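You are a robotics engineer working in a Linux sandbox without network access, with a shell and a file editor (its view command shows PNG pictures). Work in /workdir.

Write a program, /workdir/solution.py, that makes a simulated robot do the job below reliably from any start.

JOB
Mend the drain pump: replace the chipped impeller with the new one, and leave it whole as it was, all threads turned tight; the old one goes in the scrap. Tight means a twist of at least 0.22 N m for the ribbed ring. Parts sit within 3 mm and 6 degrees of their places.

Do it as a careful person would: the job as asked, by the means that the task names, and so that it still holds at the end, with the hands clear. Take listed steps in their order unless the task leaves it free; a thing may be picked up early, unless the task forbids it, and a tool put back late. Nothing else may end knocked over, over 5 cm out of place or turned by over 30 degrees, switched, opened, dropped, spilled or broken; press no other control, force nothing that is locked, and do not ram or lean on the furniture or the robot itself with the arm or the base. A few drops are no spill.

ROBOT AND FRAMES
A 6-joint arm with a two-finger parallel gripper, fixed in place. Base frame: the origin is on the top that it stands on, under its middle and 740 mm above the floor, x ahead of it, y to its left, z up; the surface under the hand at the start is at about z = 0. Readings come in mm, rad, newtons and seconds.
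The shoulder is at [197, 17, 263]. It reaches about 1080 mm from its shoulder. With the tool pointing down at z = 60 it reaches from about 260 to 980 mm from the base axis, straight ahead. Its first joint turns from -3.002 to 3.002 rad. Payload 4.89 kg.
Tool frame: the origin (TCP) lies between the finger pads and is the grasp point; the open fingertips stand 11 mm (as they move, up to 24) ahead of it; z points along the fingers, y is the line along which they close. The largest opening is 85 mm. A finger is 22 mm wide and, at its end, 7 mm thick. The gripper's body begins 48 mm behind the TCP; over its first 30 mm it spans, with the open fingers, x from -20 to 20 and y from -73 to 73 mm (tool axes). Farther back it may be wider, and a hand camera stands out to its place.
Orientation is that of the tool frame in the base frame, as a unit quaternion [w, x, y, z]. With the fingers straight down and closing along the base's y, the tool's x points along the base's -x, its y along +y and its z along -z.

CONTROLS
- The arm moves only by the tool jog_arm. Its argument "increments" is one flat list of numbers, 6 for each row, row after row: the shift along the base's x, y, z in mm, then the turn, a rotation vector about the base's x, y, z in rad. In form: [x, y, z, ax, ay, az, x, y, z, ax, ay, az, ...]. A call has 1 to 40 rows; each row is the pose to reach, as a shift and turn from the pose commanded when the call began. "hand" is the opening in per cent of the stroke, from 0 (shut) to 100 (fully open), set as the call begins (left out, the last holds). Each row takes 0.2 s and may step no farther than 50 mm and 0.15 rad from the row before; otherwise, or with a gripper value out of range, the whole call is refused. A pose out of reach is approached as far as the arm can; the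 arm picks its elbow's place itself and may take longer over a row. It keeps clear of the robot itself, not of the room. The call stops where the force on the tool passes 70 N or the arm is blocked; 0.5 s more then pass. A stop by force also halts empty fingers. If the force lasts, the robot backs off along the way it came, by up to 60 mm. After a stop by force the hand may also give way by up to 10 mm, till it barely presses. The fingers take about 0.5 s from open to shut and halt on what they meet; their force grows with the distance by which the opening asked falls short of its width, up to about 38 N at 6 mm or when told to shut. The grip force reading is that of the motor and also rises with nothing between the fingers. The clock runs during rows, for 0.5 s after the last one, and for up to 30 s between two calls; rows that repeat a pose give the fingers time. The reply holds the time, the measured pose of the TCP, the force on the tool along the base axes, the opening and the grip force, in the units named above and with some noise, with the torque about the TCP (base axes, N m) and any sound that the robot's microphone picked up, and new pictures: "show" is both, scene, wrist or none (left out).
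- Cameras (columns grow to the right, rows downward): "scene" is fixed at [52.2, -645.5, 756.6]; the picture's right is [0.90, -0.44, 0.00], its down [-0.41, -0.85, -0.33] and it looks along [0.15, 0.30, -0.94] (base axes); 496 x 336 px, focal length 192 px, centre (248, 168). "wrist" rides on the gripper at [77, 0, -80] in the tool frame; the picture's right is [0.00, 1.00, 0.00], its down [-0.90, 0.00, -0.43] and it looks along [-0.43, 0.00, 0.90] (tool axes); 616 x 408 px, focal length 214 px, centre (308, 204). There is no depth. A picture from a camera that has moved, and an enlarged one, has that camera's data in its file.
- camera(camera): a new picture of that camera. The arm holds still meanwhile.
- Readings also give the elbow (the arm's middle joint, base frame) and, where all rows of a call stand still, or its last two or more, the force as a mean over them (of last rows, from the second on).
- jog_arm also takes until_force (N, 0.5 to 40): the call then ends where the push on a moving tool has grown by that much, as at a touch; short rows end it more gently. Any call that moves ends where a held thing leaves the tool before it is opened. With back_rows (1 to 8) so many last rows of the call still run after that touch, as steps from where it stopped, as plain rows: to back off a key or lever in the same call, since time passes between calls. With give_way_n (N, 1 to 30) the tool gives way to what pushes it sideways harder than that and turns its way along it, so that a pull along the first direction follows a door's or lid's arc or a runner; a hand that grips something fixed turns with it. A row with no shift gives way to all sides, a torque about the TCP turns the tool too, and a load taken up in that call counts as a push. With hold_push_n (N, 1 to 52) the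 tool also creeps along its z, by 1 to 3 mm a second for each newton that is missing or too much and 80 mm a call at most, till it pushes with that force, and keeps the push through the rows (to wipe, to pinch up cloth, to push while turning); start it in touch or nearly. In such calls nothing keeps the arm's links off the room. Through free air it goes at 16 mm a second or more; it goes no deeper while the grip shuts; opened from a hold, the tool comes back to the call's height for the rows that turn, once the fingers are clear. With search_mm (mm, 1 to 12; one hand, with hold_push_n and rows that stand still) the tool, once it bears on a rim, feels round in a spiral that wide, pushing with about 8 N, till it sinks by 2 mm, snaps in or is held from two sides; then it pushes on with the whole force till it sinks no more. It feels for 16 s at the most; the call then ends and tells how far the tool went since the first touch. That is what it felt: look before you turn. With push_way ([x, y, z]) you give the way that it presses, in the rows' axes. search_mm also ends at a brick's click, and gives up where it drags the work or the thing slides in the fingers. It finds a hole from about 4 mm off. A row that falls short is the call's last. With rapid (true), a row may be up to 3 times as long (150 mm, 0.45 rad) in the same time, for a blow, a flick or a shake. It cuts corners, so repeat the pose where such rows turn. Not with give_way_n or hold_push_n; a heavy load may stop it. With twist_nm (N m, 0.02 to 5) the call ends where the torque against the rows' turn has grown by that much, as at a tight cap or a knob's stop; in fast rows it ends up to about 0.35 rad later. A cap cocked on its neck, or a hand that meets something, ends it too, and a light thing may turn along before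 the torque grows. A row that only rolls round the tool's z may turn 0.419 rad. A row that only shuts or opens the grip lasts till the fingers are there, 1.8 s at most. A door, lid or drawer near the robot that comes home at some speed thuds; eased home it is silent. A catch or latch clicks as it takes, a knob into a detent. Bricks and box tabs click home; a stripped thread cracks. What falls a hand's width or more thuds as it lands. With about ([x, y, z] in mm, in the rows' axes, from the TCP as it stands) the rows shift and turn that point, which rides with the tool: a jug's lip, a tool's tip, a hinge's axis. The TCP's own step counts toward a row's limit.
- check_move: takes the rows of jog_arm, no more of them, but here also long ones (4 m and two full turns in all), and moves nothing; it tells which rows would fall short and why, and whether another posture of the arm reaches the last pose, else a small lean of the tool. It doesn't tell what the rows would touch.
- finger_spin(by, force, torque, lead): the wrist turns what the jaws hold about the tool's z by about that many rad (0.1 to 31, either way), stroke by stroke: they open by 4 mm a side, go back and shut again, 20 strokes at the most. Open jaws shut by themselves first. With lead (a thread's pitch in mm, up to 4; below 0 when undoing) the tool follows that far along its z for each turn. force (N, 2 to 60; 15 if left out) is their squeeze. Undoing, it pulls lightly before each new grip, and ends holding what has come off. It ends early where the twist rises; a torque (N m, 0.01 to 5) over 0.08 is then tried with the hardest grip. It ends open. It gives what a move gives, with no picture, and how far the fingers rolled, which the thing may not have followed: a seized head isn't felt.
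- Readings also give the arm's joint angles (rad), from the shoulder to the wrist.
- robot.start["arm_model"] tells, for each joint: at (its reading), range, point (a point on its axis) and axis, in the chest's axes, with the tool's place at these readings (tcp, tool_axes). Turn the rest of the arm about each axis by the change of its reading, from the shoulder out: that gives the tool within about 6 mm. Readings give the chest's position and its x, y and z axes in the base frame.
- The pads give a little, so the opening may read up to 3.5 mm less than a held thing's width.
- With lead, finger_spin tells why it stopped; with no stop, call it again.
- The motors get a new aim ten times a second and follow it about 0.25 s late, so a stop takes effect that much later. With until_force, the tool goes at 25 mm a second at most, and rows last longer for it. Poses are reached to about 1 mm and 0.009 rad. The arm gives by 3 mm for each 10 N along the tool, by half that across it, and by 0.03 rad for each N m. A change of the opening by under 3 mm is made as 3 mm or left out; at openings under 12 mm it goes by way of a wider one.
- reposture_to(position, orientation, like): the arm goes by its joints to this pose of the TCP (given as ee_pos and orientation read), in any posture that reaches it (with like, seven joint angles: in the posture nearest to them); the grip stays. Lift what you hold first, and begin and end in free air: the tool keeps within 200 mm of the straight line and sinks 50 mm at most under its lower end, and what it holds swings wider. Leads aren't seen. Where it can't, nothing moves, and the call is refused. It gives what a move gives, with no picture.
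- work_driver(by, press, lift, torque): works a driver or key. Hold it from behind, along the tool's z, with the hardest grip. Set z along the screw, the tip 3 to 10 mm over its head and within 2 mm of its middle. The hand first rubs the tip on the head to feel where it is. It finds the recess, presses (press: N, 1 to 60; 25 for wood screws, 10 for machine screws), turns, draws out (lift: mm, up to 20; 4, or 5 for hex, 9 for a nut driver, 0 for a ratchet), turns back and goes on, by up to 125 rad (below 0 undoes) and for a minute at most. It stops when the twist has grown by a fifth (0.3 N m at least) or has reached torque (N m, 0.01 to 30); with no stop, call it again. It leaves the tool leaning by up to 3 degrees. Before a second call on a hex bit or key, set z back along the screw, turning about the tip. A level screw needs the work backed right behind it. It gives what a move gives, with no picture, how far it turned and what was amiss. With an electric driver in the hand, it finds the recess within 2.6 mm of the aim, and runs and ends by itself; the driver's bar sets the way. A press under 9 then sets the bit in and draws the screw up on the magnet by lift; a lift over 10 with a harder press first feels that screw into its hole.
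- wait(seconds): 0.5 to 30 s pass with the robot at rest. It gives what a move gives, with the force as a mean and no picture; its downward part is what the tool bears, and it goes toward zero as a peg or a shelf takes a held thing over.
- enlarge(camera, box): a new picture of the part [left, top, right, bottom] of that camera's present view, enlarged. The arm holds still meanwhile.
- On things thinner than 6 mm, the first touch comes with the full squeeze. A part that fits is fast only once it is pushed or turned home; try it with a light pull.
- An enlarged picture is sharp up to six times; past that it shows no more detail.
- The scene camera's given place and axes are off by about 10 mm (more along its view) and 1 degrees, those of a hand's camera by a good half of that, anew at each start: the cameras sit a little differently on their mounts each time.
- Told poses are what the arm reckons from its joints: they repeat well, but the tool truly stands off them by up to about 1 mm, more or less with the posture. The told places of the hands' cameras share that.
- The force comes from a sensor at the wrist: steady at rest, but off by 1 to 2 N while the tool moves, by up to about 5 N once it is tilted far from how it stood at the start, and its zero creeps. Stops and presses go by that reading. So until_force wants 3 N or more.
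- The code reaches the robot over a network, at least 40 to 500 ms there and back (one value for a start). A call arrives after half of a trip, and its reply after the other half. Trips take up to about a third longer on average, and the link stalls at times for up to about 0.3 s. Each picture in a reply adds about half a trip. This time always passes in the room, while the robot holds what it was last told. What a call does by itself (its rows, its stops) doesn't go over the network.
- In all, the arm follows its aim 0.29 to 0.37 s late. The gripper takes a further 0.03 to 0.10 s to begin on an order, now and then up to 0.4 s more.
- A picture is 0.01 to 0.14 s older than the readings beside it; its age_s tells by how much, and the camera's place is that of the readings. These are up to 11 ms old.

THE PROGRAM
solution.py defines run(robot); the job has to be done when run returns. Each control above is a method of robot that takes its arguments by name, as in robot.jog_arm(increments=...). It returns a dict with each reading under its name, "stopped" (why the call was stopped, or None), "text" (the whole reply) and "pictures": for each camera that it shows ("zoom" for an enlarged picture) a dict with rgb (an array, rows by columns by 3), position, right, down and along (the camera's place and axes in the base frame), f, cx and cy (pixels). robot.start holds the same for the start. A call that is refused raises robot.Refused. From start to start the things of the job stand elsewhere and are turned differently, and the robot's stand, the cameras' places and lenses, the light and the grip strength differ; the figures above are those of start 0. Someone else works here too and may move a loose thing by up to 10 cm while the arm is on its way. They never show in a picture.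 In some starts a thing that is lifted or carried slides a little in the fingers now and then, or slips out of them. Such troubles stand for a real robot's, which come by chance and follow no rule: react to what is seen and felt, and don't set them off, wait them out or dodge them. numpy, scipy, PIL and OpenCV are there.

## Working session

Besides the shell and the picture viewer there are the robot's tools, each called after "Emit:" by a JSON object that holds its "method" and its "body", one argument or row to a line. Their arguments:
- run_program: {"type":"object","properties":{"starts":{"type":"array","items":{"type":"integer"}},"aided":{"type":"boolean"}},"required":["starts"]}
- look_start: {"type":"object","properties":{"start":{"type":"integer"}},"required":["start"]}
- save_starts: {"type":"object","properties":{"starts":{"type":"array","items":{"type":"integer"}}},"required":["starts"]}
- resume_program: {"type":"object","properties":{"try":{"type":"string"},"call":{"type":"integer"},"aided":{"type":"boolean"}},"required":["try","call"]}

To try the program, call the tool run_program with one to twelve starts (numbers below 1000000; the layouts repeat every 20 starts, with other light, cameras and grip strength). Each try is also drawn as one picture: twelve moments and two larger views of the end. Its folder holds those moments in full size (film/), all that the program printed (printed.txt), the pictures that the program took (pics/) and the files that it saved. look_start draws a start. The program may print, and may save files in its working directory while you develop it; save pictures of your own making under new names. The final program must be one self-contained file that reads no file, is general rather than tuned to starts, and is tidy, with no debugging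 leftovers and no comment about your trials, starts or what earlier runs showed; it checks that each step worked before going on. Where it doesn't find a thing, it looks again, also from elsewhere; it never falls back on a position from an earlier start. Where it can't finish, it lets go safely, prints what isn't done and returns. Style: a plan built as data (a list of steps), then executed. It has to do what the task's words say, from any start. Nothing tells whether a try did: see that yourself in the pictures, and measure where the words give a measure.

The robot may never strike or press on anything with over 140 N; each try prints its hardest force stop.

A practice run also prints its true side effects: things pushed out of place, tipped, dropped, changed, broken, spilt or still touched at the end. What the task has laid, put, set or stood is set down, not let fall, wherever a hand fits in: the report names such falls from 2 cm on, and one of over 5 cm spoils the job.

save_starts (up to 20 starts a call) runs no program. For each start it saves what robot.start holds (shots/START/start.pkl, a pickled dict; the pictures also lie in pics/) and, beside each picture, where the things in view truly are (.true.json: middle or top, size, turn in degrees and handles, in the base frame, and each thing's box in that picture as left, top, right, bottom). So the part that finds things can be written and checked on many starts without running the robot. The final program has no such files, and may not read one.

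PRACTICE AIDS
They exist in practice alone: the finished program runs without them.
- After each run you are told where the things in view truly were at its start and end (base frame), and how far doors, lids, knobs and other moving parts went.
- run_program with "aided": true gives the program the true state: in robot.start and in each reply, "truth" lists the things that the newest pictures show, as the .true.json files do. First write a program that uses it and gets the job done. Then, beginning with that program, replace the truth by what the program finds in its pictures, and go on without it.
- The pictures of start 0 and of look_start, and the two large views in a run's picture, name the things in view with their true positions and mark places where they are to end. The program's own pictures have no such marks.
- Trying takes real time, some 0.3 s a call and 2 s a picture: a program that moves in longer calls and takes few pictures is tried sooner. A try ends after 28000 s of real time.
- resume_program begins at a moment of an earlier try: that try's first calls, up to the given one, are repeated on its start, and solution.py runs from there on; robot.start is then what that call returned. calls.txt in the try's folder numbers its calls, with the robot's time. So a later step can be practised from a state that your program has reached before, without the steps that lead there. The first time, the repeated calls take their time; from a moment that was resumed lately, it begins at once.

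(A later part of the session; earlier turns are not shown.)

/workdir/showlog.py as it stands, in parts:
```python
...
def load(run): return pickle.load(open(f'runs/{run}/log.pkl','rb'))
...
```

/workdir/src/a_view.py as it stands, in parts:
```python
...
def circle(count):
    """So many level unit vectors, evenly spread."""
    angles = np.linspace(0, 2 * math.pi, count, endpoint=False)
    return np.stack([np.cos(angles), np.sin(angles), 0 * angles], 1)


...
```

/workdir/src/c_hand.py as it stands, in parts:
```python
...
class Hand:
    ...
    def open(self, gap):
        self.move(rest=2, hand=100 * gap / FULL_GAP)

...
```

```bash
cd /workdir && cat src/d_job.py src/z_dev.py
```

```text
# ---------------------------------------------------------------- the job

class Job:
    """What is known of the bench, and the skills of which the plan's steps are made."""

    def __init__(self, robot):
        self.hand = Hand(robot)
        self.first_views = [View(picture) for picture in robot.start["pictures"].values()]
        self.heading = self.hand.yaw  # the hand's usual yaw
        self.pump = self.tray = self.space = None
        self.ring_level = None  # the TCP's height for turning the ring
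        self.poses = {}  # where each part that isn't held was last seen
        self.homes = {}  # how each part has to sit in the pump
        self.held = None
        self.left_at = {}  # where each part was let go or lost

    # Looking

    def look_over(self, place):
        """A whole view, with the camera high over the place."""
        hand = self.hand
        hand.rise(HIGH)
        hand.go(at(place[:3] - pointing_down(self.heading) @ hand.mount[0], HIGH), self.heading)
        return hand.look()

    def lookouts(self, place):
        """Places to look from, ever farther from the given one."""
        ways = circle(4) @ turn(Z, self.heading + math.pi / 4).T
        return at(place, 0) + np.vstack([np.zeros(3), 170 * ways, 300 * circle(4)])

    def on_pump(self, pose):
        return flat_distance(pose, self.pump) < 8

    def measure(self, part, guess, spread=10):
        """The pose of a part that stands near the guess, or None."""
        view = self.hand.look_at(guess[:3] + part.height / 2 * Z, 0.4 * part.height + part.radius + spread)
        turns = part.symmetry / 2
        if not self.on_pump(guess):
            return match(view, part, part.edges, guess, (spread, spread, 0, turns))
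        middle = np.r_[self.pump[:2], part.seat + 15, guess[3]]
        if part is RING:
            return match(view, part, RING_ROUND_HOUSING, middle, (0, 0, 18, 0))
        return match(view, part, part.edges, middle, (2, 2, 18, turns))

    def search(self, part, near):
        """Look for a part from high up, first near the given place."""
        for lookout in self.lookouts(near):
            view = self.look_over(lookout)
            guesses = [np.r_[place, 0] for place in sightings(view, part.colour, part.height / 2, 2 * part.radius)
                       if flat_distance(place, self.pump) > 45]
            if part in self.left_at and flat_distance(near, self.pump) < PLATE_RADIUS:
                guesses.append(np.r_[self.pump[:2], part.seat, 0])
            for guess in sorted(guesses, key=lambda guess: flat_distance(guess, near))[:5]:
                pose = self.measure(part, guess, spread=14)
                if pose is not None:
                    return pose
        raise Trouble(f"the {part.name} is not to be seen standing anywhere")

    def locate(self, part):
        """Hover over the part with the fingers open, and return its pose."""
        for _ in range(ATTEMPTS):
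            if part not in self.poses:
                self.poses[part] = self.search(part, self.left_at[part])
            guess = self.poses[part]
            self.travel(guess[:3] + (part.grip + HOVER) * Z, self.grasp_yaw(part, guess), part.opening)
            pose = self.measure(part, guess)
            if pose is not None:
                self.poses[part] = pose
                return pose
            self.left_at[part] = self.poses.pop(part)
        raise Trouble(f"the {part.name} does not show from close by")

    def pose_in_hand(self, part, yaw):
        """The held part's pose; it may have slid in the fingers."""
        guess = np.r_[self.hand.place - part.grip * Z, yaw]
        view = self.hand.look_at(guess[:3] + part.height / 2 * Z, 0.4 * part.height + part.radius + 4)
        pose = match(view, part, part.edges, guess, (3, 1, 12, min(part.symmetry / 2, 0.5)))
        if pose is None:
            raise Setback(f"the {part.name} sits askew in the fingers")
        return pose

    def find_tray(self):
        for lookout in self.lookouts(self.pump if self.tray is None else self.tray):
            found = sightings(self.look_over(lookout), "orange", TRAY_RIM, TRAY_WIDTH)
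            if found:
                return min(found, key=lambda place: flat_distance(place, lookout))
        raise Trouble("the scrap tray is not to be seen")

    # Keeping clear of things

    def room(self, points, but=None):
        things = [(self.pump, radius, top) for radius, top in MOTOR]
        things += [(pose, part.radius, pose[2] + part.height) for part, pose in self.poses.items() if part is not but]
        return self.space.room(points, things)

    def hand_room(self, place, yaw, gap, but=None):
        middles, radii = hand_balls(place, yaw, gap)
        return (self.room(middles, but) - radii).min()

    def roomiest_yaw(self, part, place, yaws):
        """Of these yaws, the one that leaves the hand room round the part with least turning."""
        yaws = [self.hand.wrist_yaw(place, yaw) for yaw in yaws]
        return max((yaw for yaw in yaws if yaw is not None),
                   key=lambda yaw: min(self.hand_room(place + part.grip * Z, yaw, part.opening, part), 20)
                   - 2 * abs(yaw - self.heading))

    def grasp_yaw(self, part, pose):
        """An impeller is taken with a vane towards the camera, so that its turn shows in the hand."""
        count = 4 if part in (OLD, NEW) else 12
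        first = pose[3] if part.symmetry else self.heading
        yaws = first + np.arange(count) * 2 * math.pi / count
        if self.on_pump(pose):
            return min(self.heading + wrap(yaws - self.heading), key=lambda yaw: abs(yaw - self.heading))
        if part is HOUSING:
            later = turn_between(part, pose, self.homes[part])
            yaws = [yaw for yaw in yaws if self.hand.wrist_yaw(self.pump, yaw + later) is not None]
        return self.roomiest_yaw(part, pose[:3], yaws)

    def travel(self, place, yaw, gap=None):
        """Go to a place in free air, over whatever is in the way, and set the fingers' gap."""
        hand = self.hand
        if flat_distance(hand.aim, place) > 12 or abs(yaw - hand.yaw) > 0.6:
            way = np.linspace(np.r_[hand.aim[:2], hand.yaw], np.r_[place[:2], yaw], 30)
            clear = all(self.hand_room(at(pose, CRUISE), pose[2], hand.gap) > 10 for pose in way)
            z = max(CRUISE if clear else HIGH, place[2])
            hand.rise(z)
            hand.go(at(place, z if clear else max(z, hand.aim[2])), yaw)
        if gap is not None and abs(hand.gap - gap) > 3:
            hand.open(gap)
        if hand.go(place, yaw):
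            raise Trouble(f"the arm does not reach {np.round(place).tolist()}")

    def free_spot(self, part):
        """A place on the bench with room all round, which the arm still reaches if the part is shifted."""
        spots = Grid(self.pump, 300, 30).points.reshape(-1, 3)
        room = np.min([self.room(spots + z * Z) for z in (5, 50, 100)], 0)
        merit = np.minimum(room, 120) - 0.2 * np.linalg.norm(spots - self.pump, axis=1)
        best = [spots[i] for i in np.argsort(-merit) if room[i] > part.radius + 35]
        for margin in (100, 50, 0):
            for spot in best[:60]:
                if self.hand.reaches([at(spot, CRUISE), *(spot + part.grip * Z + margin * circle(8))]):
                    return spot
        raise Trouble("there is no free place on the bench")

    # Taking and putting

    def holds(self, part):
        return abs(self.hand.gap - part.width) < 3

    def grasp(self, part):
        """Go down round the part that was just located, make sure that it is still there, and shut."""
        hand, pose = self.hand, self.poses[part]
        z = pose[2] + part.grip
        if part is RING and self.on_pump(pose):
            z = max(z, self.ring_level)
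        self.travel(at(pose, hand.aim[2]), self.grasp_yaw(part, pose))
        if hand.lower(z, step=4):
            raise Setback(f"the fingers met something beside the {part.name}")
        hand.centre_on(pose)
        if not self.on_pump(pose):
            seen = self.measure(part, pose, spread=4)
            if seen is None or flat_distance(seen, pose) > 2:
                raise Setback(f"the {part.name} has been moved")
        hand.shut()
        if not self.holds(part):
            raise Setback(f"the fingers missed the {part.name}")
        self.held = part
        del self.poses[part]

    def release(self, pose):
        """Take the load off the held part, open, and note that it stands at this pose."""
        hand, part = self.hand, self.held
        hand.move(hand.place, hand.axes, step=4)
        hand.open(part.opening)
        self.held, self.poses[part] = None, pose
        hand.rise(hand.aim[2] + HOVER)

    def pump_top(self):
        return max([MOTOR[1][1]] + [pose[2] + part.height for part, pose in self.poses.items() if self.on_pump(pose)])

    def unscrew(self):
        for _ in range(10):
            if "come off" in self.hand.spin(by=-4.2, torque=1.0):
                return
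            self.hand.go(at(self.pump, self.ring_level), self.heading)
        raise Setback("the ring does not come off its thread")

    def take(self, part):
        """Grasp the part that was just located and lift it clear; returns the turn from the hand to it."""
        hand, pose = self.hand, self.poses[part]
        self.grasp(part)
        if self.on_pump(pose):
            if part is RING and pose[2] < RING.rest + 6:
                self.unscrew()
            hand.rise(hand.aim[2] + 30, step=2)
            hand.rise(self.pump_top() + part.grip + 10, step=8)
        else:
            hand.rise(hand.aim[2] + 30, step=10)
        if not self.holds(part):
            raise Setback(f"the {part.name} slipped out")
        return pose[3] - hand.yaw

    def set_down(self, place, turned):
        """Lower the held part until the surface at this place bears it, and let go."""
        hand, part = self.hand, self.held
        yaw = self.roomiest_yaw(part, place, self.heading + np.arange(12) * math.pi / 6)
        self.travel(place + (part.grip + HOVER) * Z, yaw)
        touched = hand.lower(place[2] + part.grip - 15, force=4, step=2.5)
        if not touched or hand.place[2] > place[2] + part.grip + 12:
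            raise Setback(f"the {part.name} did not come to stand where it should")
        self.release(np.r_[hand.place[:2], place[2], hand.yaw + turned])

    def let_go(self):
        """Put down whatever is held, or note where it was lost, and rise."""
        hand, part = self.hand, self.held
        if part is not None and self.holds(part):
            hand.rise(CRUISE, step=8)
            self.set_down(self.free_spot(part), 0.0)
        elif part is not None:
            self.held, self.left_at[part] = None, hand.place
            hand.open(part.opening)
        hand.rise(CRUISE)

    def give_up(self):
        """Leave nothing in the hand, and the hand clear."""
        try:
            self.let_go()
        except (Setback, Trouble):
            with suppress(Setback):
                self.hand.lower(25)
            self.hand.open(FULL_GAP if self.held is None else self.held.opening)
        with suppress(Setback):
            self.hand.rise(HIGH)

    def feel_down(self, middle, z, force):
        """Sink to the height z, circling gently where the held part catches; returns what is missing."""
        hand = self.hand
        for radius in (0, 0.9, 1.5, 2.1, 2.7):
            if radius:
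                hand.stir(middle, radius)
            hand.lower(z - 1.5, force, step=2)
            if hand.place[2] < z + 2:
                break
        return hand.place[2] - z

    def press_home(self, z):
        hand = self.hand
        for _ in range(20):
            hand.move(hand.aim - 3 * Z, step=1.5)
            if hand.place[2] < z - 1 or hand.push > 45:
                return

    def insert(self, turned):
        """Set the held part on the pump."""
        hand, part = self.hand, self.held
        home = self.homes[part]
        axis = self.poses[HOUSING] if part is RING else self.pump
        yaw = self.heading
        if part.symmetry:
            yaw += wrap(home[3] - turned - self.heading, part.symmetry)
        self.travel(at(axis, self.pump_top() + part.grip + 15), hand.wrist_yaw(axis, yaw) or yaw)
        pose = self.pose_in_hand(part, hand.yaw + turned)
        correction = turn_between(part, pose, home)
        offset = turn(Z, correction) @ (pose[:3] - hand.place)
        middle = at(axis, self.pump_top() + 5) - offset
        hand.go(middle, hand.yaw + correction)
        hand.centre_on(middle)
        z = part.rest - offset[2]
        if part is RING:
            z = max(z, self.ring_level - 1)
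        if self.feel_down(middle, z, force=10 if part is NEW else 5) > 4.5:
            raise Setback(f"the {part.name} does not go on")
        if part is NEW:
            self.press_home(part.seat - offset[2])
        self.release(home)

    def is_home(self, part, pose, above=2.0):
        return flat_distance(pose, self.pump) < 2.2 and pose[2] < part.seat + above

    def straighten(self, part):
        """Turn a part that was just located in the pump until it stands as it has to."""
        for _ in range(ATTEMPTS):
            miss = turn_between(part, self.poses[part], self.homes[part])
            if abs(miss) < math.radians(2):
                return
            self.grasp(part)
            self.hand.roll(miss, rest=2)
            self.release(self.homes[part])
            self.locate(part)
        raise Trouble(f"the {part.name} cannot be turned straight")

    def bears_twist(self):
        """Grip the ring and turn it on until the wrist measures the full twist."""
        hand = self.hand
        hand.go(at(self.pump, self.ring_level))
        idle = hand.twist
        hand.shut()
        for _ in range(40):
            if not self.holds(RING) or hand.twist - idle >= TWIST:
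                break
            hand.roll(-0.008, rest=1)
        tight = self.holds(RING) and hand.twist - idle >= TWIST
        hand.move(hand.place, hand.axes)
        hand.open(RING.opening)
        return tight

    # The steps

    def find_pump(self):
        """Find the pump by the screws of its plate, which also tell how the camera truly sits."""
        hand = self.hand
        seen = sorted((sighting for view in self.first_views for sighting in pump_sightings(view)),
                      key=lambda sighting: -sighting[0])
        for lookout in [place for _, place in seen[:3]] + list(self.lookouts(hand.place)):
            seen = pump_sightings(self.look_over(lookout))
            if not seen:
                continue
            place = max(seen, key=lambda sighting: sighting[0])[1]
            self.look_over(place)
            plate = plate_pose(np.array(screw_heads(hand.look_at(place, 120), place)))
            if plate is None:
                continue
            views = []
            for x, y, z, yaw in [(0, 0, HIGH, 0), (0, 0, 220, -math.pi), (-77, 0, 200, -math.pi),
                                 (77, 0, 200, 0), (30, 70, 200, 0), (30, -70, 200, 0), (0, 0, 185, 0)]:
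                hand.go(plate[0] + turn(Z, plate[1]) @ [x, y, z], plate[1] + yaw)
                views.append(hand.look_at(at(plate[0], SCREWS[0, 2]), 70))
            fit = calibrate(views, *plate)
            if fit is not None:
                hand.mount_error, self.pump, self.heading = fit
                return
        raise Trouble("the pump is not to be seen")

    def survey(self):
        """Find the loose things and the free room, and note how the housing and the ring sit."""
        views = [self.look_over(lookout) for lookout in self.lookouts(self.pump)[1:5]]
        self.poses[NEW] = self.search(NEW, self.pump)
        self.tray = self.find_tray()
        views += [self.look_over(self.poses[NEW]), self.look_over(self.tray)]
        self.space = Space(views, self.pump, [(self.pump, PLATE_RADIUS), (self.poses[NEW], 2 * NEW.radius)])
        for part in (HOUSING, RING):
            self.poses[part] = np.r_[self.pump[:2], part.seat, self.heading]
            self.homes[part] = self.locate(part)
            if not self.is_home(part, self.homes[part]):
                raise Trouble(f"the {part.name} is not in its seat")
        nozzle_level = HOUSING.seat + HOUSING.height - PALM
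        self.hand.go(at(self.pump, nozzle_level + 12))
        if not self.hand.lower(nozzle_level - 8, force=4, step=1.5):
            raise Trouble("the pump's top is not to be felt")
        self.ring_level = self.hand.place[2] + 3.5
        self.hand.rise(RING.seat + RING.grip + HOVER)

    def put_aside(self, part):
        if self.on_pump(self.locate(part)):
            spot = self.free_spot(part)
            self.set_down(spot, self.take(part))
            self.locate(part)

    def scrap(self, part):
        if NEW not in self.homes:
            self.poses[part] = np.r_[self.pump[:2], part.seat, self.heading]
            self.homes[NEW] = self.locate(part)
        if flat_distance(self.locate(part), self.tray) > TRAY_WIDTH / 2:
            turned = self.take(part)
            self.tray = self.find_tray()
            self.set_down(at(self.tray, TRAY_FLOOR), turned)
            if flat_distance(self.locate(part), self.tray) > TRAY_WIDTH / 2:
                raise Setback(f"the {part.name} is not in the tray")

    def fit(self, part):
        above = RING.rest - RING.seat + 5.5 if part is RING else 2.0
        if not self.is_home(part, self.locate(part), above):
            self.insert(self.take(part))
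            if not self.is_home(part, self.locate(part), above):
                raise Setback(f"the {part.name} is not home")
        self.straighten(part)

    def tighten(self):
        hand = self.hand
        self.locate(HOUSING)
        self.straighten(HOUSING)
        hand.open(RING.opening)
        for _ in range(12):
            hand.go(at(self.pump, self.ring_level))
            if hand.spin(by=3.1, torque=TWIST):
                break
        tight = self.bears_twist()
        hand.rise(CRUISE)
        housing = self.locate(HOUSING)
        if not (tight and self.is_home(RING, self.locate(RING)) and self.is_home(HOUSING, housing)
                and abs(turn_between(HOUSING, housing, self.homes[HOUSING])) < math.radians(4)):
            hand.go(at(self.pump, self.ring_level))
            hand.spin(by=-2.0, torque=1.0)
            raise Setback("the ring is not tight on a straight housing")

    def withdraw(self):
        self.hand.open(FULL_GAP)
        self.hand.rise(HIGH)


PLAN = [
    ("find the pump", Job.find_pump, ()),
    ("look over the bench", Job.survey, ()),
    ("unscrew the ring and put it aside", Job.put_aside, (RING,)),
    ("lift the housing off and put it aside", Job.put_aside, (HOUSING,)),
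    ("pull the chipped impeller off and put it in the scrap", Job.scrap, (OLD,)),
    ("push the new impeller on", Job.fit, (NEW,)),
    ("put the housing back", Job.fit, (HOUSING,)),
    ("put the ring back", Job.fit, (RING,)),
    ("turn the ring tight", Job.tighten, ()),
    ("take the hand away", Job.withdraw, ()),
]


def carry_out(job, skill, parts):
    """Every step begins by looking and ends by checking, so after a setback it can be begun anew."""
    for attempt in range(ATTEMPTS):
        try:
            if attempt:
                job.let_go()
            return skill(job, *parts)
        except Setback as setback:
            print(f"Setback: {setback}")
    raise Trouble(f"{ATTEMPTS} attempts failed")


def run(robot):
    job = Job(robot)
    for done, (words, skill, parts) in enumerate(PLAN):
        try:
            carry_out(job, skill, parts)
        except (Trouble, robot.Refused) as trouble:
            print(f"Could not {words}: {trouble}")
            print("Not done: " + "; ".join(step[0] for step in PLAN[done:]))
            job.give_up()
            return
    print("The pump is mended.")


import builtins, pickle, functools
_F=open('dev.txt','w'); _D=[0]; _J=[None]; _BAD=[]
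def _fmt(a):
    if isinstance(a,Part): return a.name
    if isinstance(a,np.ndarray): return str(np.round(a,2).tolist()) if a.size<8 else '..'
    if isinstance(a,(float,np.floating)): return '%.2f'%a
    if isinstance(a,(tuple,list)): return '('+','.join(map(_fmt,a))+')'
    if isinstance(a,View): return 'view'
    return str(a)[:110]
def _log(*a):
    h=_J[0].hand if _J[0] else None
    builtins.print('%4.0f'%(h.reading['time'] if h else 0),' '*_D[0]+' '.join(map(str,a)),file=_F,flush=True)
def print(*a): _log('PRINT',*a); builtins.print(*a)
def _trace(owner,name,state=False):
    f=getattr(owner,name)
    @functools.wraps(f)
    def g(self,*a,**k):
        if owner is Job: _J[0]=self
        _D[0]+=1
        try: r=f(self,*a,**k)
        except Exception as e:
            _D[0]-=1; _log(name,_fmt(a),'RAISES',repr(e)[:150]); raise
        _D[0]-=1; h=self.hand if owner is Job else self
        _log(name,_fmt(a),_fmt(tuple(k.values())) if k else '','->',_fmt(r),*(['| tcp',_fmt(h.place),'yaw %.2f'%h.yaw,'gap',h.gap,'Fz',h.push,'Tz',h.twist] if state else []))
        return r
    setattr(owner,name,g)
for n in 'search locate pose_in_hand find_tray free_spot let_go straighten find_pump'.split(): _trace(Job,n)
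for n in 'grasp take set_down feel_down press_home bears_twist'.split(): _trace(Job,n,True)
for n in 'spin lower stir roll'.split(): _trace(Hand,n,True)
_fp=fit_pose
def fit_pose(view,edges,guess,spread):
    r=_fp(view,edges,guess,spread); _BAD.append((view.picture,_J[0].hand.mount_error,view.tint,edges,guess,spread,r)); return r
_m=match
def match(view,part,edges,guess,spread):
    r=_m(view,part,edges,guess,spread); s,pose=_BAD[-1][-1]
    col=view.sample(grown(view.masks[part.colour],3).astype(np.uint8),(pose[:3]+edges[:,0]@turn(Z,pose[3]).T)[None]).mean()
    _log('  match',len(_BAD)-1,part.name,'score %.2f colour %.2f'%(s,col),_fmt(pose),'' if r is not None else 'NONE'); return r
PLAN=[(w,getattr(Job,s.__name__),p) for w,s,p in PLAN]
_co=carry_out
def carry_out(job,skill,parts):
    _J[0]=job; _log('=====',skill.__name__,_fmt(parts)); return _co(job,skill,parts)
_run=run
def run(robot):
    try: _run(robot)
    finally:
        j=_J[0]; pickle.dump(dict(fits=_BAD,space=None if j.space is None else (j.space.corner,j.space.distances.astype(np.float16))),open('log.pkl','wb'))
```

Emit:
{"method": "run_program", "body": {
  "starts": [100,101,102,103,104,105,106,107,108,109]
}}

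```text
start 100: the program ran to its end; ended at 554 s after 243 calls; force stops 0; side effects: none; picture: runs/021_start100/film.png
truly, at the start (base frame, mm): new impeller middle [295.0, -825.0, 12.0], turned -141.0 degrees; pump housing middle [255.0, -600.0, 111.0], turned -90.0 degrees; ribbed ring middle [255.0, -600.0, 76.0], turned -90.0 degrees; scrap top [161.0, -838.0, 4.0], turned -97.0 degrees
truly, at the end (base frame, mm): pump housing middle [254.0, -600.0, 111.0], turned -90.0 degrees; ribbed ring middle [255.0, -600.0, 76.0], turned -153.0 degrees; chipped impeller middle [161.0, -839.0, 16.0], turned -77.0 degrees; scrap top [161.0, -838.0, 4.0], turned -97.0 degrees; drain pump leaflet middle [516.0, -635.0, 133.0], turned -78.0 degrees; scrap tray middle [161.0, -838.0, 13.0], turned -97.0 degrees
The pump is mended.

start 101: the program ran to its end; ended at 345 s after 185 calls; force stops 0; side effects: none; picture: runs/021_start101/film.png
truly, at the start (base frame, mm): new impeller middle [198.0, -656.0, 12.0], turned 72.0 degrees; pump housing middle [305.0, -550.0, 111.0], turned -90.0 degrees; ribbed ring middle [305.0, -550.0, 76.0], turned -90.0 degrees; scrap top [353.0, -783.0, 4.0], turned -91.0 degrees
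truly, at the end (base frame, mm): new impeller middle [33.0, -589.0, 11.0], turned 32.0 degrees; pump housing middle [201.0, -451.0, 33.0], turned -58.0 degrees; ribbed ring middle [396.0, -399.0, 10.0], turned -148.0 degrees; chipped impeller middle [354.0, -783.0, 16.0], turned -109.0 degrees; scrap top [353.0, -783.0, 4.0], turned -91.0 degrees; scrap tray middle [353.0, -783.0, 13.0], turned -91.0 degrees; drain pump leaflet middle [580.0, -674.0, 133.0], turned -103.0 degrees
Setback: stopped in row 5: the held thing left the tool; the commanded pose is now the measured one
Could not push the new impeller on: the new impeller is not to be seen standing anywhere
Not done: push the new impeller on; put the housing back; put the ring back; turn the ring tight; take the hand away

start 102: the program ran to its end; ended at 483 s after 232 calls; force stops 0; side effects: none; picture: runs/021_start102/film.png
truly, at the start (base frame, mm): new impeller middle [96.0, -674.0, 12.0], turned -58.0 degrees; pump housing middle [205.0, -550.0, 111.0], turned -90.0 degrees; ribbed ring middle [205.0, -550.0, 76.0], turned -90.0 degrees; scrap top [209.0, -831.0, 4.0], turned -121.0 degrees
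truly, at the end (base frame, mm): pump housing middle [206.0, -550.0, 111.0], turned -90.0 degrees; ribbed ring middle [205.0, -550.0, 76.0], turned -153.0 degrees; chipped impeller middle [210.0, -831.0, 16.0], turned -60.0 degrees; scrap top [209.0, -831.0, 4.0], turned -121.0 degrees; drain pump leaflet middle [503.0, -517.0, 133.0], turned -75.0 degrees; scrap tray middle [209.0, -831.0, 13.0], turned -121.0 degrees
The pump is mended.

start 103: the program ran to its end; ended at 466 s after 232 calls; force stops 0; side effects: none; picture: runs/021_start103/film.png
truly, at the start (base frame, mm): new impeller middle [149.0, -558.0, 12.0], turned 122.0 degrees; pump housing middle [255.0, -500.0, 111.0], turned -90.0 degrees; ribbed ring middle [255.0, -500.0, 76.0], turned -90.0 degrees; scrap top [119.0, -666.0, 4.0], turned -165.0 degrees; scrap tray middle [119.0, -666.0, 13.0], turned -165.0 degrees; drain pump leaflet middle [534.0, -632.0, 133.0], turned -69.0 degrees
truly, at the end (base frame, mm): pump housing middle [255.0, -500.0, 111.0], turned -91.0 degrees; ribbed ring middle [255.0, -500.0, 76.0], turned -153.0 degrees; chipped impeller middle [120.0, -666.0, 16.0], turned -90.0 degrees; scrap top [119.0, -666.0, 4.0], turned -165.0 degrees; drain pump leaflet middle [534.0, -632.0, 133.0], turned -69.0 degrees; scrap tray middle [119.0, -666.0, 13.0], turned -165.0 degrees
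The pump is mended.

start 104: the program ran to its end; ended at 503 s after 257 calls; force stops 0; side effects: none; picture: runs/021_start104/film.png
truly, at the start (base frame, mm): new impeller middle [215.0, -543.0, 12.0], turned 112.0 degrees; pump housing middle [305.0, -450.0, 111.0], turned -90.0 degrees; ribbed ring middle [305.0, -450.0, 76.0], turned -90.0 degrees; scrap top [355.0, -724.0, 4.0], turned 14.0 degrees; scrap tray middle [355.0, -724.0, 13.0], turned 14.0 degrees; drain pump leaflet middle [551.0, -381.0, 133.0], turned -72.0 degrees
truly, at the end (base frame, mm): pump housing middle [305.0, -450.0, 111.0], turned -90.0 degrees; ribbed ring middle [305.0, -450.0, 76.0], turned -152.0 degrees; chipped impeller middle [356.0, -724.0, 16.0], turned -72.0 degrees; scrap top [355.0, -724.0, 4.0], turned 14.0 degrees; drain pump leaflet middle [551.0, -381.0, 133.0], turned -72.0 degrees; scrap tray middle [355.0, -724.0, 13.0], turned 14.0 degrees
The pump is mended.

start 105: the program ran to its end; ended at 540 s after 257 calls; force stops 0; side effects: none; picture: runs/021_start105/film.png
truly, at the start (base frame, mm): new impeller middle [310.0, -581.0, 12.0], turned -139.0 degrees; pump housing middle [255.0, -400.0, 111.0], turned -90.0 degrees; ribbed ring middle [255.0, -400.0, 76.0], turned -90.0 degrees; scrap top [247.0, -761.0, 4.0], turned -97.0 degrees
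truly, at the end (base frame, mm): pump housing middle [255.0, -400.0, 111.0], turned -91.0 degrees; ribbed ring middle [255.0, -400.0, 76.0], turned -153.0 degrees; chipped impeller middle [247.0, -761.0, 16.0], turned -89.0 degrees; scrap top [247.0, -761.0, 4.0], turned -97.0 degrees; drain pump leaflet middle [515.0, -481.0, 133.0], turned -71.0 degrees
The pump is mended.

start 106: the program ran to its end; ended at 495 s after 234 calls; force stops 0; side effects: none; picture: runs/021_start106/film.png
truly, at the start (base frame, mm): new impeller middle [365.0, -739.0, 12.0], turned 166.0 degrees; pump housing middle [305.0, -600.0, 111.0], turned -90.0 degrees; ribbed ring middle [305.0, -600.0, 76.0], turned -90.0 degrees; drain pump leaflet middle [576.0, -493.0, 133.0], turned -79.0 degrees
truly, at the end (base frame, mm): pump housing middle [304.0, -600.0, 111.0], turned -90.0 degrees; ribbed ring middle [305.0, -600.0, 76.0], turned -153.0 degrees; chipped impeller middle [285.0, -884.0, 16.0], turned -120.0 degrees; scrap top [284.0, -884.0, 4.0], turned -90.0 degrees; drain pump leaflet middle [576.0, -493.0, 133.0], turned -79.0 degrees; scrap tray middle [284.0, -884.0, 13.0], turned -90.0 degrees
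The pump is mended.

start 107: the program ran to its end; ended at 498 s after 233 calls; force stops 0; side effects: none; picture: runs/021_start107/film.png
truly, at the start (base frame, mm): new impeller middle [320.0, -348.0, 12.0], turned 179.0 degrees; pump housing middle [255.0, -450.0, 111.0], turned -90.0 degrees; ribbed ring middle [255.0, -450.0, 76.0], turned -90.0 degrees; scrap top [214.0, -785.0, 4.0], turned -90.0 degrees
truly, at the end (base frame, mm): pump housing middle [255.0, -450.0, 111.0], turned -90.0 degrees; ribbed ring middle [255.0, -450.0, 76.0], turned -155.0 degrees; chipped impeller middle [216.0, -784.0, 16.0], turned -74.0 degrees; scrap top [214.0, -785.0, 4.0], turned -90.0 degrees; drain pump leaflet middle [502.0, -441.0, 133.0], turned -95.0 degrees
The pump is mended.

start 108: the program ran to its end; ended at 549 s after 254 calls; force stops 0; side effects: none; picture: runs/021_start108/film.png
truly, at the start (base frame, mm): new impeller middle [238.0, -632.0, 12.0], turned -29.0 degrees; pump housing middle [305.0, -500.0, 111.0], turned -90.0 degrees; ribbed ring middle [305.0, -500.0, 76.0], turned -90.0 degrees; scrap top [311.0, -762.0, 4.0], turned -98.0 degrees
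truly, at the end (base frame, mm): pump housing middle [305.0, -500.0, 111.0], turned -91.0 degrees; ribbed ring middle [305.0, -500.0, 76.0], turned -149.0 degrees; chipped impeller middle [312.0, -762.0, 16.0], turned -119.0 degrees; scrap top [311.0, -762.0, 4.0], turned -98.0 degrees; drain pump leaflet middle [575.0, -602.0, 133.0], turned -110.0 degrees; scrap tray middle [311.0, -762.0, 13.0], turned -98.0 degrees
Setback: stopped in row 4: the held thing left the tool; the commanded pose is now the measured one
The pump is mended.

start 109: the program ran to its end; ended at 608 s after 249 calls; force stops 0; side effects: none; picture: runs/021_start109/film.png
truly, at the start (base frame, mm): new impeller middle [278.0, -713.0, 12.0], turned -153.0 degrees; pump housing middle [255.0, -550.0, 111.0], turned -90.0 degrees; ribbed ring middle [255.0, -550.0, 76.0], turned -90.0 degrees; scrap top [263.0, -884.0, 4.0], turned -94.0 degrees
truly, at the end (base frame, mm): pump housing middle [255.0, -550.0, 111.0], turned -90.0 degrees; ribbed ring middle [255.0, -550.0, 76.0], turned -151.0 degrees; chipped impeller middle [263.0, -883.0, 16.0], turned -118.0 degrees; scrap top [263.0, -884.0, 4.0], turned -94.0 degrees; drain pump leaflet middle [538.0, -668.0, 133.0], turned -104.0 degrees
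Setback: the new impeller has been moved
The pump is mended.
```

```bash
cd /workdir && tail -60 runs/021_start101/dev.txt | cut -c1-210; echo; grep -n -B8 -A25 "Setback" runs/021_start108/dev.txt | cut -c1-200 | head -70
```

```text
 172 locate (housing)  -> [304.8, -549.33, 77.42, 1.57]
 172 free_spot (housing)  -> [214.87, -399.45, 0.0]
 179   lower (118.42) (4) -> False | tcp [304.9, -548.4, 118.3] yaw -0.00 gap 70.4 Fz 0.0 Tz 0.01
 182  grasp (housing)  -> None | tcp [304.8, -549.3, 118.4] yaw -0.00 gap 42.0 Fz -0.5 Tz 0.01
 187 take (housing)  -> 1.57 | tcp [305.0, -548.9, 152.4] yaw -0.00 gap 42.0 Fz -0.7 Tz -0.01
 200  lower (26.00) (4,2.50) -> True | tcp [214.2, -399.5, 40.2] yaw 0.53 gap 42.0 Fz 0.0 Tz 0.01
 204 set_down ([214.87, -399.45, 0.0],1.57)  -> None | tcp [214.1, -398.9, 100.4] yaw 0.53 gap 70.0 Fz -0.8 Tz -0.01
 211    match 6 housing score 0.10 colour 0.33 [203.73, -406.37, 0.0, 0.58] NONE
 217     match 7 housing score 0.77 colour 0.98 [200.84, -450.8, 0.0, 2.13] 
 217  search (housing,[214.2, -399.5, 0.0, 2.1])  -> [200.84, -450.8, 0.0, 2.13]
 224    match 8 housing score 0.69 colour 0.97 [201.21, -450.54, 0.0, 2.12] 
 224 locate (housing)  -> [201.21, -450.54, 0.0, 2.12]
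 224 ===== scrap (chipped impeller)
 234    match 9 chipped impeller score 0.61 colour 1.00 [304.69, -549.18, 83.11, 0.01] 
 234 locate (chipped impeller)  -> [304.69, -549.18, 83.11, 0.01]
 236    match 10 chipped impeller score 0.61 colour 1.00 [305.14, -549.09, 83.14, 0.0] 
 236 locate (chipped impeller)  -> [305.14, -549.09, 83.14, 0.0]
 241   lower (120.94) (4) -> False | tcp [305.6, -549.1, 121.2] yaw 0.00 gap 34.8 Fz -0.3 Tz 0.03
 246  grasp (chipped impeller)  -> None | tcp [305.7, -549.4, 121.8] yaw 0.00 gap 14.1 Fz 1.4 Tz 0.01
 250 take (chipped impeller)  -> -0.00 | tcp [305.3, -548.5, 151.2] yaw 0.00 gap 14.1 Fz -0.6 Tz -0.01
 254 find_tray ()  -> [354.26, -782.63, 0.0]
 264  lower (26.80) (4,2.50) -> True | tcp [354.1, -782.7, 41.1] yaw 0.00 gap 13.6 Fz 0.0 Tz 0.02
 268 set_down ([354.26, -782.63, 4.0],-0.00)  -> None | tcp [354.0, -782.9, 101.0] yaw 0.00 gap 34.8 Fz -0.5 Tz 0.0
 269    match 11 chipped impeller score 0.62 colour 1.00 [353.16, -782.09, 4.0, -0.34] 
 269 locate (chipped impeller)  -> [353.16, -782.09, 4.0, -0.34]
 269 ===== fit (new impeller)
 277    match 12 new impeller score 0.73 colour 1.00 [198.05, -655.66, 0.0, -0.32] 
 277 locate (new impeller)  -> [198.05, -655.66, 0.0, -0.32]
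 282   lower (37.80) (4) -> False | tcp [198.2, -655.8, 37.6] yaw -0.32 gap 34.8 Fz -0.2 Tz 0.01
 282     match 13 new impeller score 0.66 colour 0.91 [197.85, -655.34, 0.0, -0.32] 
 284  grasp (new impeller)  -> None | tcp [198.2, -655.7, 37.7] yaw -0.32 gap 14.1 Fz -0.1 Tz 0.01
 286 take (new impeller)  -> -0.00 | tcp [198.2, -655.3, 67.6] yaw -0.32 gap 14.1 Fz -1.1 Tz 0.01
 290 PRINT Setback: stopped in row 5: the held thing left the tool; the commanded pose is now the measured one
 292 let_go ()  -> None
 293     match 14 new impeller score 0.21 colour 0.15 [304.81, -549.6, 79.32, 0.32] NONE
 293     match 15 new impeller score 0.33 colour 0.79 [202.0, -455.84, 0.0, -0.12] NONE
 297     match 16 new impeller score 0.10 colour 0.00 [306.83, -547.92, 87.08, 0.38] NONE
 297     match 17 new impeller score 0.24 colour 0.44 [326.39, -585.45, 0.0, -0.11] NONE
 297     match 18 new impeller score 0.17 colour 0.38 [320.57, -483.27, 0.0, 0.01] NONE
 302     match 19 new impeller score 0.27 colour 0.17 [307.1, -552.1, 69.58, 0.59] NONE
 302     match 20 new impeller score 0.36 colour 0.60 [210.17, -462.9, 0.0, -0.05] 
 302  search (new impeller,[298.3, -555.8, 349.1])  -> [210.17, -462.9, 0.0, -0.05]
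 307    match 21 new impeller score 0.23 colour 0.82 [218.58, -457.1, 0.0, 0.11] NONE
 311     match 22 new impeller score 0.30 colour 0.73 [206.77, -460.43, 0.0, -0.19] NONE
 311     match 23 new impeller score 0.19 colour 0.14 [340.56, -590.0, 0.0, -0.25] NONE
 315     match 24 new impeller score 0.19 colour 0.54 [207.31, -464.6, 0.0, 0.38] NONE
 315     match 25 new impeller score 0.16 colour 0.56 [772.09, -122.62, 0.0, -0.09] NONE
 319     match 26 new impeller score 0.28 colour 0.71 [206.02, -454.42, 0.0, 0.05] NONE
 319     match 27 new impeller score 0.23 colour 0.79 [32.37, -587.95, 0.0, -0.26] NONE
 324     match 28 new impeller score 0.29 colour 0.73 [215.4, -453.66, 0.0, -0.35] NONE
 324     match 29 new impeller score 0.21 colour 0.61 [40.12, -581.89, 0.0, 0.55] NONE
 329     match 30 new impeller score 0.24 colour 0.94 [208.83, -456.43, 0.0, 0.72] NONE
 329     match 31 new impeller score 0.17 colour 0.64 [270.99, -508.75, 0.0, -0.1] NONE
 340     match 32 new impeller score 0.27 colour 0.74 [213.66, -453.94, 0.0, 0.18] NONE
 340     match 33 new impeller score 0.21 colour 0.69 [38.66, -585.38, 0.0, 0.08] NONE
 345  search (new impeller,[210.17, -462.9, 0.0, -0.05]) RAISES Trouble('the new impeller is not to be seen standing anywhere')
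 345 locate (new impeller) RAISES Trouble('the new impeller is not to be seen standing anywhere')
 345 PRINT Could not push the new impeller on: the new impeller is not to be seen standing anywhere
 345 PRINT Not done: push the new impeller on; put the housing back; put the ring back; turn the ring tight; take the hand away
 345 let_go ()  -> None

64- 292 straighten (new impeller)  -> None
65- 292 ===== fit (housing)
66- 300    match 14 housing score 0.76 colour 0.96 [246.28, -348.76, 0.0, 1.57] 
67- 300 locate (housing)  -> [246.28, -348.76, 0.0, 1.57]
68- 306   lower (41.00) (4) -> False | tcp [246.2, -348.1, 41.3] yaw 0.00 gap 70.8 Fz 0.6 Tz 0.03
69- 309     match 15 housing score 0.63 colour 1.00 [246.17, -348.59, 0.0, 1.57] 
70- 312  grasp (housing)  -> None | tcp [246.5, -348.5, 41.3] yaw 0.00 gap 42.0 Fz 0.2 Tz 0.02
71- 313 take (housing)  -> 1.57 | tcp [246.4, -348.6, 70.9] yaw 0.00 gap 42.0 Fz -0.4 Tz 0.0
72: 314 PRINT Setback: stopped in row 4: the held thing left the tool; the commanded pose is now the measured one
73- 317 let_go ()  -> None
74- 321     match 16 housing score 0.77 colour 1.00 [248.41, -368.82, 0.0, -2.04] 
75- 321  search (housing,[246.2, -348.5, 190.7])  -> [248.41, -368.82, 0.0, -2.04]
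76- 327    match 17 housing score 0.74 colour 0.97 [248.14, -368.83, 0.0, -2.02] 
77- 327 locate (housing)  -> [248.14, -368.83, 0.0, -2.02]
78- 333   lower (41.00) (4) -> False | tcp [248.3, -368.5, 40.7] yaw 0.07 gap 70.3 Fz 0.7 Tz 0.01
79- 336     match 18 housing score 0.62 colour 0.98 [247.79, -368.68, 0.0, -2.04] 
80- 339  grasp (housing)  -> None | tcp [247.5, -369.1, 40.9] yaw 0.07 gap 41.5 Fz 1.1 Tz 0.01
81- 340 take (housing)  -> -2.09 | tcp [247.5, -368.9, 70.7] yaw 0.07 gap 41.5 Fz -0.2 Tz -0.01
82- 349    match 19 housing score 0.55 colour 0.77 [304.87, -499.29, 122.15, -4.77] 
83- 349 pose_in_hand (housing,-4.72)  -> [304.87, -499.29, 122.15, -4.77]
84- 358  lower (119.05,5) (2) -> False | tcp [306.8, -499.0, 119.4] yaw -2.57 gap 41.2 Fz 1.2 Tz 0.01
85- 358 feel_down ([307.69, -498.47, 156.25],120.55) (5) -> -1.15 | tcp [306.8, -499.0, 119.4] yaw -2.57 gap 41.2 Fz 1.2 Tz 0.01
86- 371    match 20 housing score 0.77 colour 0.96 [306.63, -498.7, 77.5, 1.56] 
87- 371 locate (housing)  -> [306.63, -498.7, 77.5, 1.56]
88- 371 straighten (housing)  -> None
89- 371 ===== fit (ring)
90- 380    match 21 ring score 0.72 colour 0.96 [396.44, -348.76, 0.0, -1.04] 
91- 380 locate (ring)  -> [396.44, -348.76, 0.0, -1.04]
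92- 386   lower (30.00) (4) -> False | tcp [396.6, -348.6, 30.2] yaw 0.00 gap 78.5 Fz 0.9 Tz 0.0
93- 386     match 22 ring score 0.75 colour 0.97 [396.35, -348.74, 0.0, -1.04] 
94- 388  grasp (ring)  -> None | tcp [396.6, -348.5, 30.3] yaw 0.00 gap 57.1 Fz 0.9 Tz 0.01
95- 389 take (ring)  -> -1.04 | tcp [396.6, -348.5, 59.9] yaw 0.00 gap 57.1 Fz 0.2 Tz -0.03
96- 396    match 23 ring score 0.71 colour 1.00 [306.33, -497.24, 158.06, -1.04] 
97- 396 pose_in_hand (ring,-1.04)  -> [306.33, -497.24, 158.06, -1.04]
```

View /workdir/runs/021_start101/film.png

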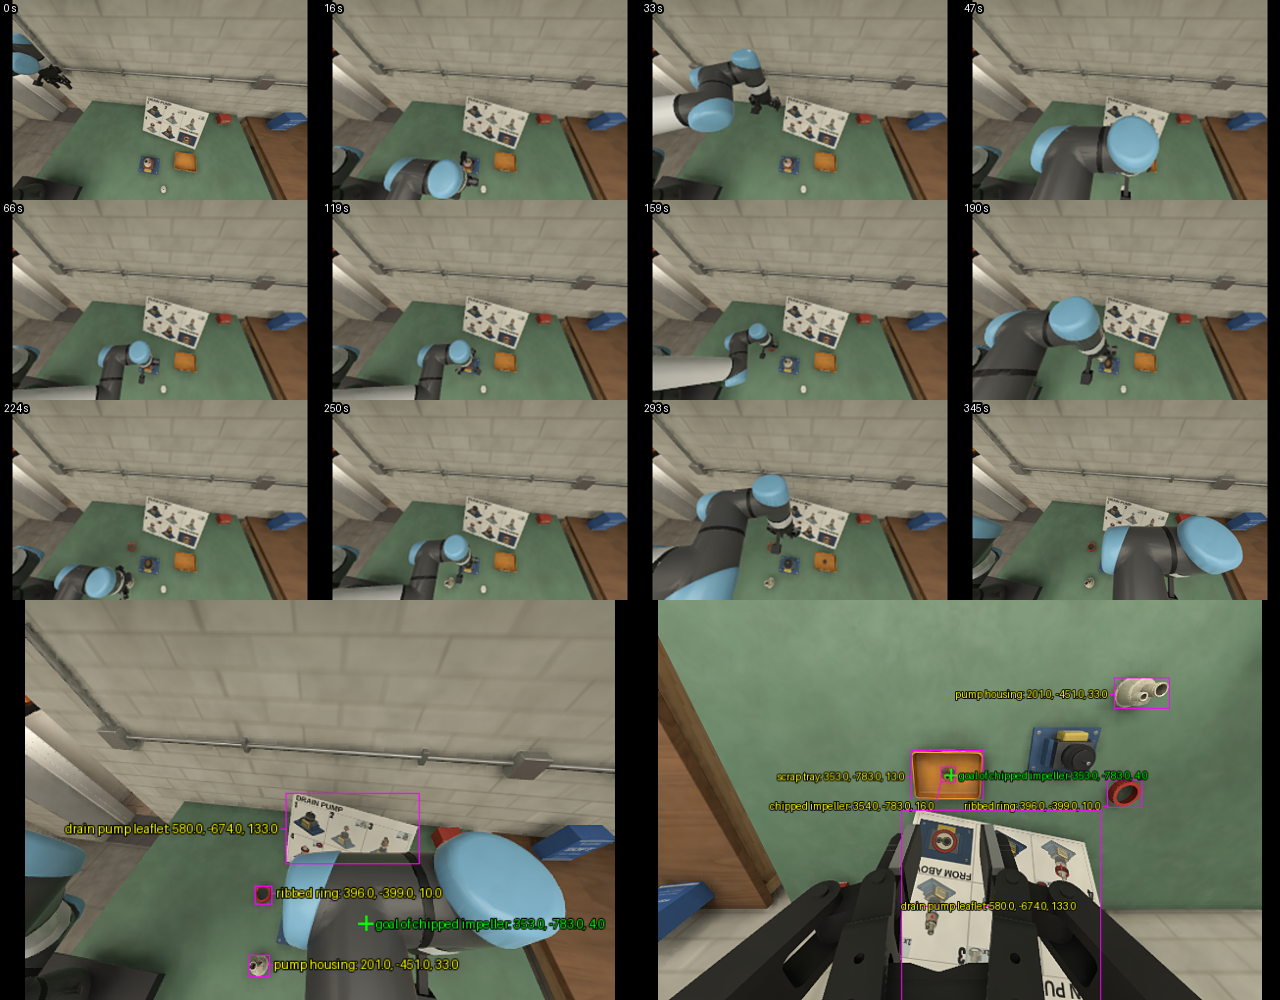

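```bash
cd /workdir && cat showlog.py; cat > spc.py <<'E'
import sys,pickle,numpy as np,cv2
ims=[]
for d in sys.argv[1:]:
    L=pickle.load(open(d+'/log.pkl','rb')); c,D=L['space']; occ=D<0
    top=(occ*np.arange(1,31)).max(2)*10
    im=cv2.applyColorMap((top/300*255).astype(np.uint8),cv2.COLORMAP_JET); im[top==0]=255
    im=cv2.resize(im[::-1,::-1],None,fx=4,fy=4,interpolation=cv2.INTER_NEAREST); cv2.circle(im,(182,182),34,(0,0,0),1); cv2.putText(im,d[-8:],(5,355),0,0.5,(0,0,0),1); ims.append(im)
while len(ims)%4: ims.append(ims[0]*0)
cv2.imwrite('spc.png',np.vstack([np.hstack(ims[i:i+4]) for i in range(0,len(ims),4)]))
E
python3 spc.py runs/021_start10[0-7]; grep -h "free_spot" runs/021*/dev.txt | cut -c1-80 | paste - - | head; python3 -c "
import pickle,numpy as np
s=pickle.load(open('shots/0/start.pkl','rb')); import pprint; pprint.pprint(s['arm_model'],width=200)"
```

```text
import pickle,sys,cv2,numpy as np
def load(run): return pickle.load(open(f'runs/{run}/log.pkl','rb'))
def sheet(ims,labels,cols,out,w=400):
    t=[]
    for im,l in zip(ims,labels):
        im=cv2.resize(im,(w,int(w*im.shape[0]/im.shape[1])),interpolation=cv2.INTER_AREA).copy()
        cv2.putText(im,l,(3,12),0,0.42,(255,255,0),1); t.append(im)
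    H=max(i.shape[0] for i in t); t=[np.pad(i,((0,H-i.shape[0]),(0,0),(0,0))) for i in t]
    while len(t)%cols: t.append(np.zeros_like(t[0]))
    cv2.imwrite(out,np.vstack([np.hstack(t[i:i+cols]) for i in range(0,len(t),cols)])[...,::-1])
if __name__=='__main__':
    L=[e for e in load(sys.argv[1]) if sys.argv[2] in e['name']]
    sheet([e['pic']['rgb'] for e in L],[e['label']+' '+e['name'] for e in L],4,'/tmp/s.png')
  70 free_spot (ring)  -> [163.97, -450.27, 0.0]	 180 free_spot (housing)  -> [283.97, -360.27, 0.0]
  69 free_spot (ring)  -> [394.87, -399.45, 0.0]	 172 free_spot (housing)  -> [214.87, -399.45, 0.0]
  60 free_spot (ring)  -> [204.64, -370.83, 0.0]	 164 free_spot (housing)  -> [294.64, -670.83, 0.0]
  55 free_spot (ring)  -> [284.13, -320.53, 0.0]	 155 free_spot (housing)  -> [314.13, -650.53, 0.0]
  60 free_spot (ring)  -> [184.44, -390.88, 0.0]	 170 free_spot (housing)  -> [364.44, -570.88, 0.0]
  70 free_spot (ring)  -> [164.86, -550.17, 0.0]	 177 free_spot (housing)  -> [404.86, -160.17, 0.0]
  64 free_spot (ring)  -> [214.78, -449.53, 0.0]	 170 free_spot (housing)  -> [304.78, -329.53, 0.0]
  63 free_spot (ring)  -> [285.16, -599.78, 0.0]	 166 free_spot (housing)  -> [165.16, -569.78, 0.0]
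  64 free_spot (ring)  -> [396.3, -349.14, 0.0]	 172 free_spot (housing)  -> [246.3, -349.14, 0.0]
  82 free_spot (ring)  -> [344.27, -399.43, 0.0]	 196 free_spot (housing)  -> [194.27, -399.43, 0.0]
{'at': [-1.44531, 0.25028, 0.0, 1.42855, 1.67953, 1.57167, -1.44374],
 'axis': [[0.0, 0.0, 1.0], [0.9921, 0.1251, 0.0], [0.0, 0.0, 0.0], [0.9921, 0.1251, 0.0], [-0.9921, -0.1251, 0.0], [-0.1251, 0.9921, -0.0007], [-0.0008, -0.0008, -1.0]],
 'point': [[60.0, 0.0, 0.0], [196.9, 17.3, 0.0], [196.9, 17.3, 0.0], [80.1, -103.5, 411.8], [128.9, -490.2, 369.5], [254.9, -474.3, 369.5], [267.3, -573.6, 269.6]],
 'range': [[-2.96706, 2.96706], [-1.65806, 1.95477], [0.0, 0.0], [0.03491, 2.86234], [-1.15192, 4.76475], [-2.96706, 2.96706], [-3.05433, 3.05433]],
 'slides': [False, False, False, False, False, False, False],
 'tcp': [267.2, -573.7, 127.6],
 'tool_axes': [[-1.0, 0.0017, 0.0008], [0.0017, 1.0, -0.0008], [-0.0008, -0.0008, -1.0]]}
```

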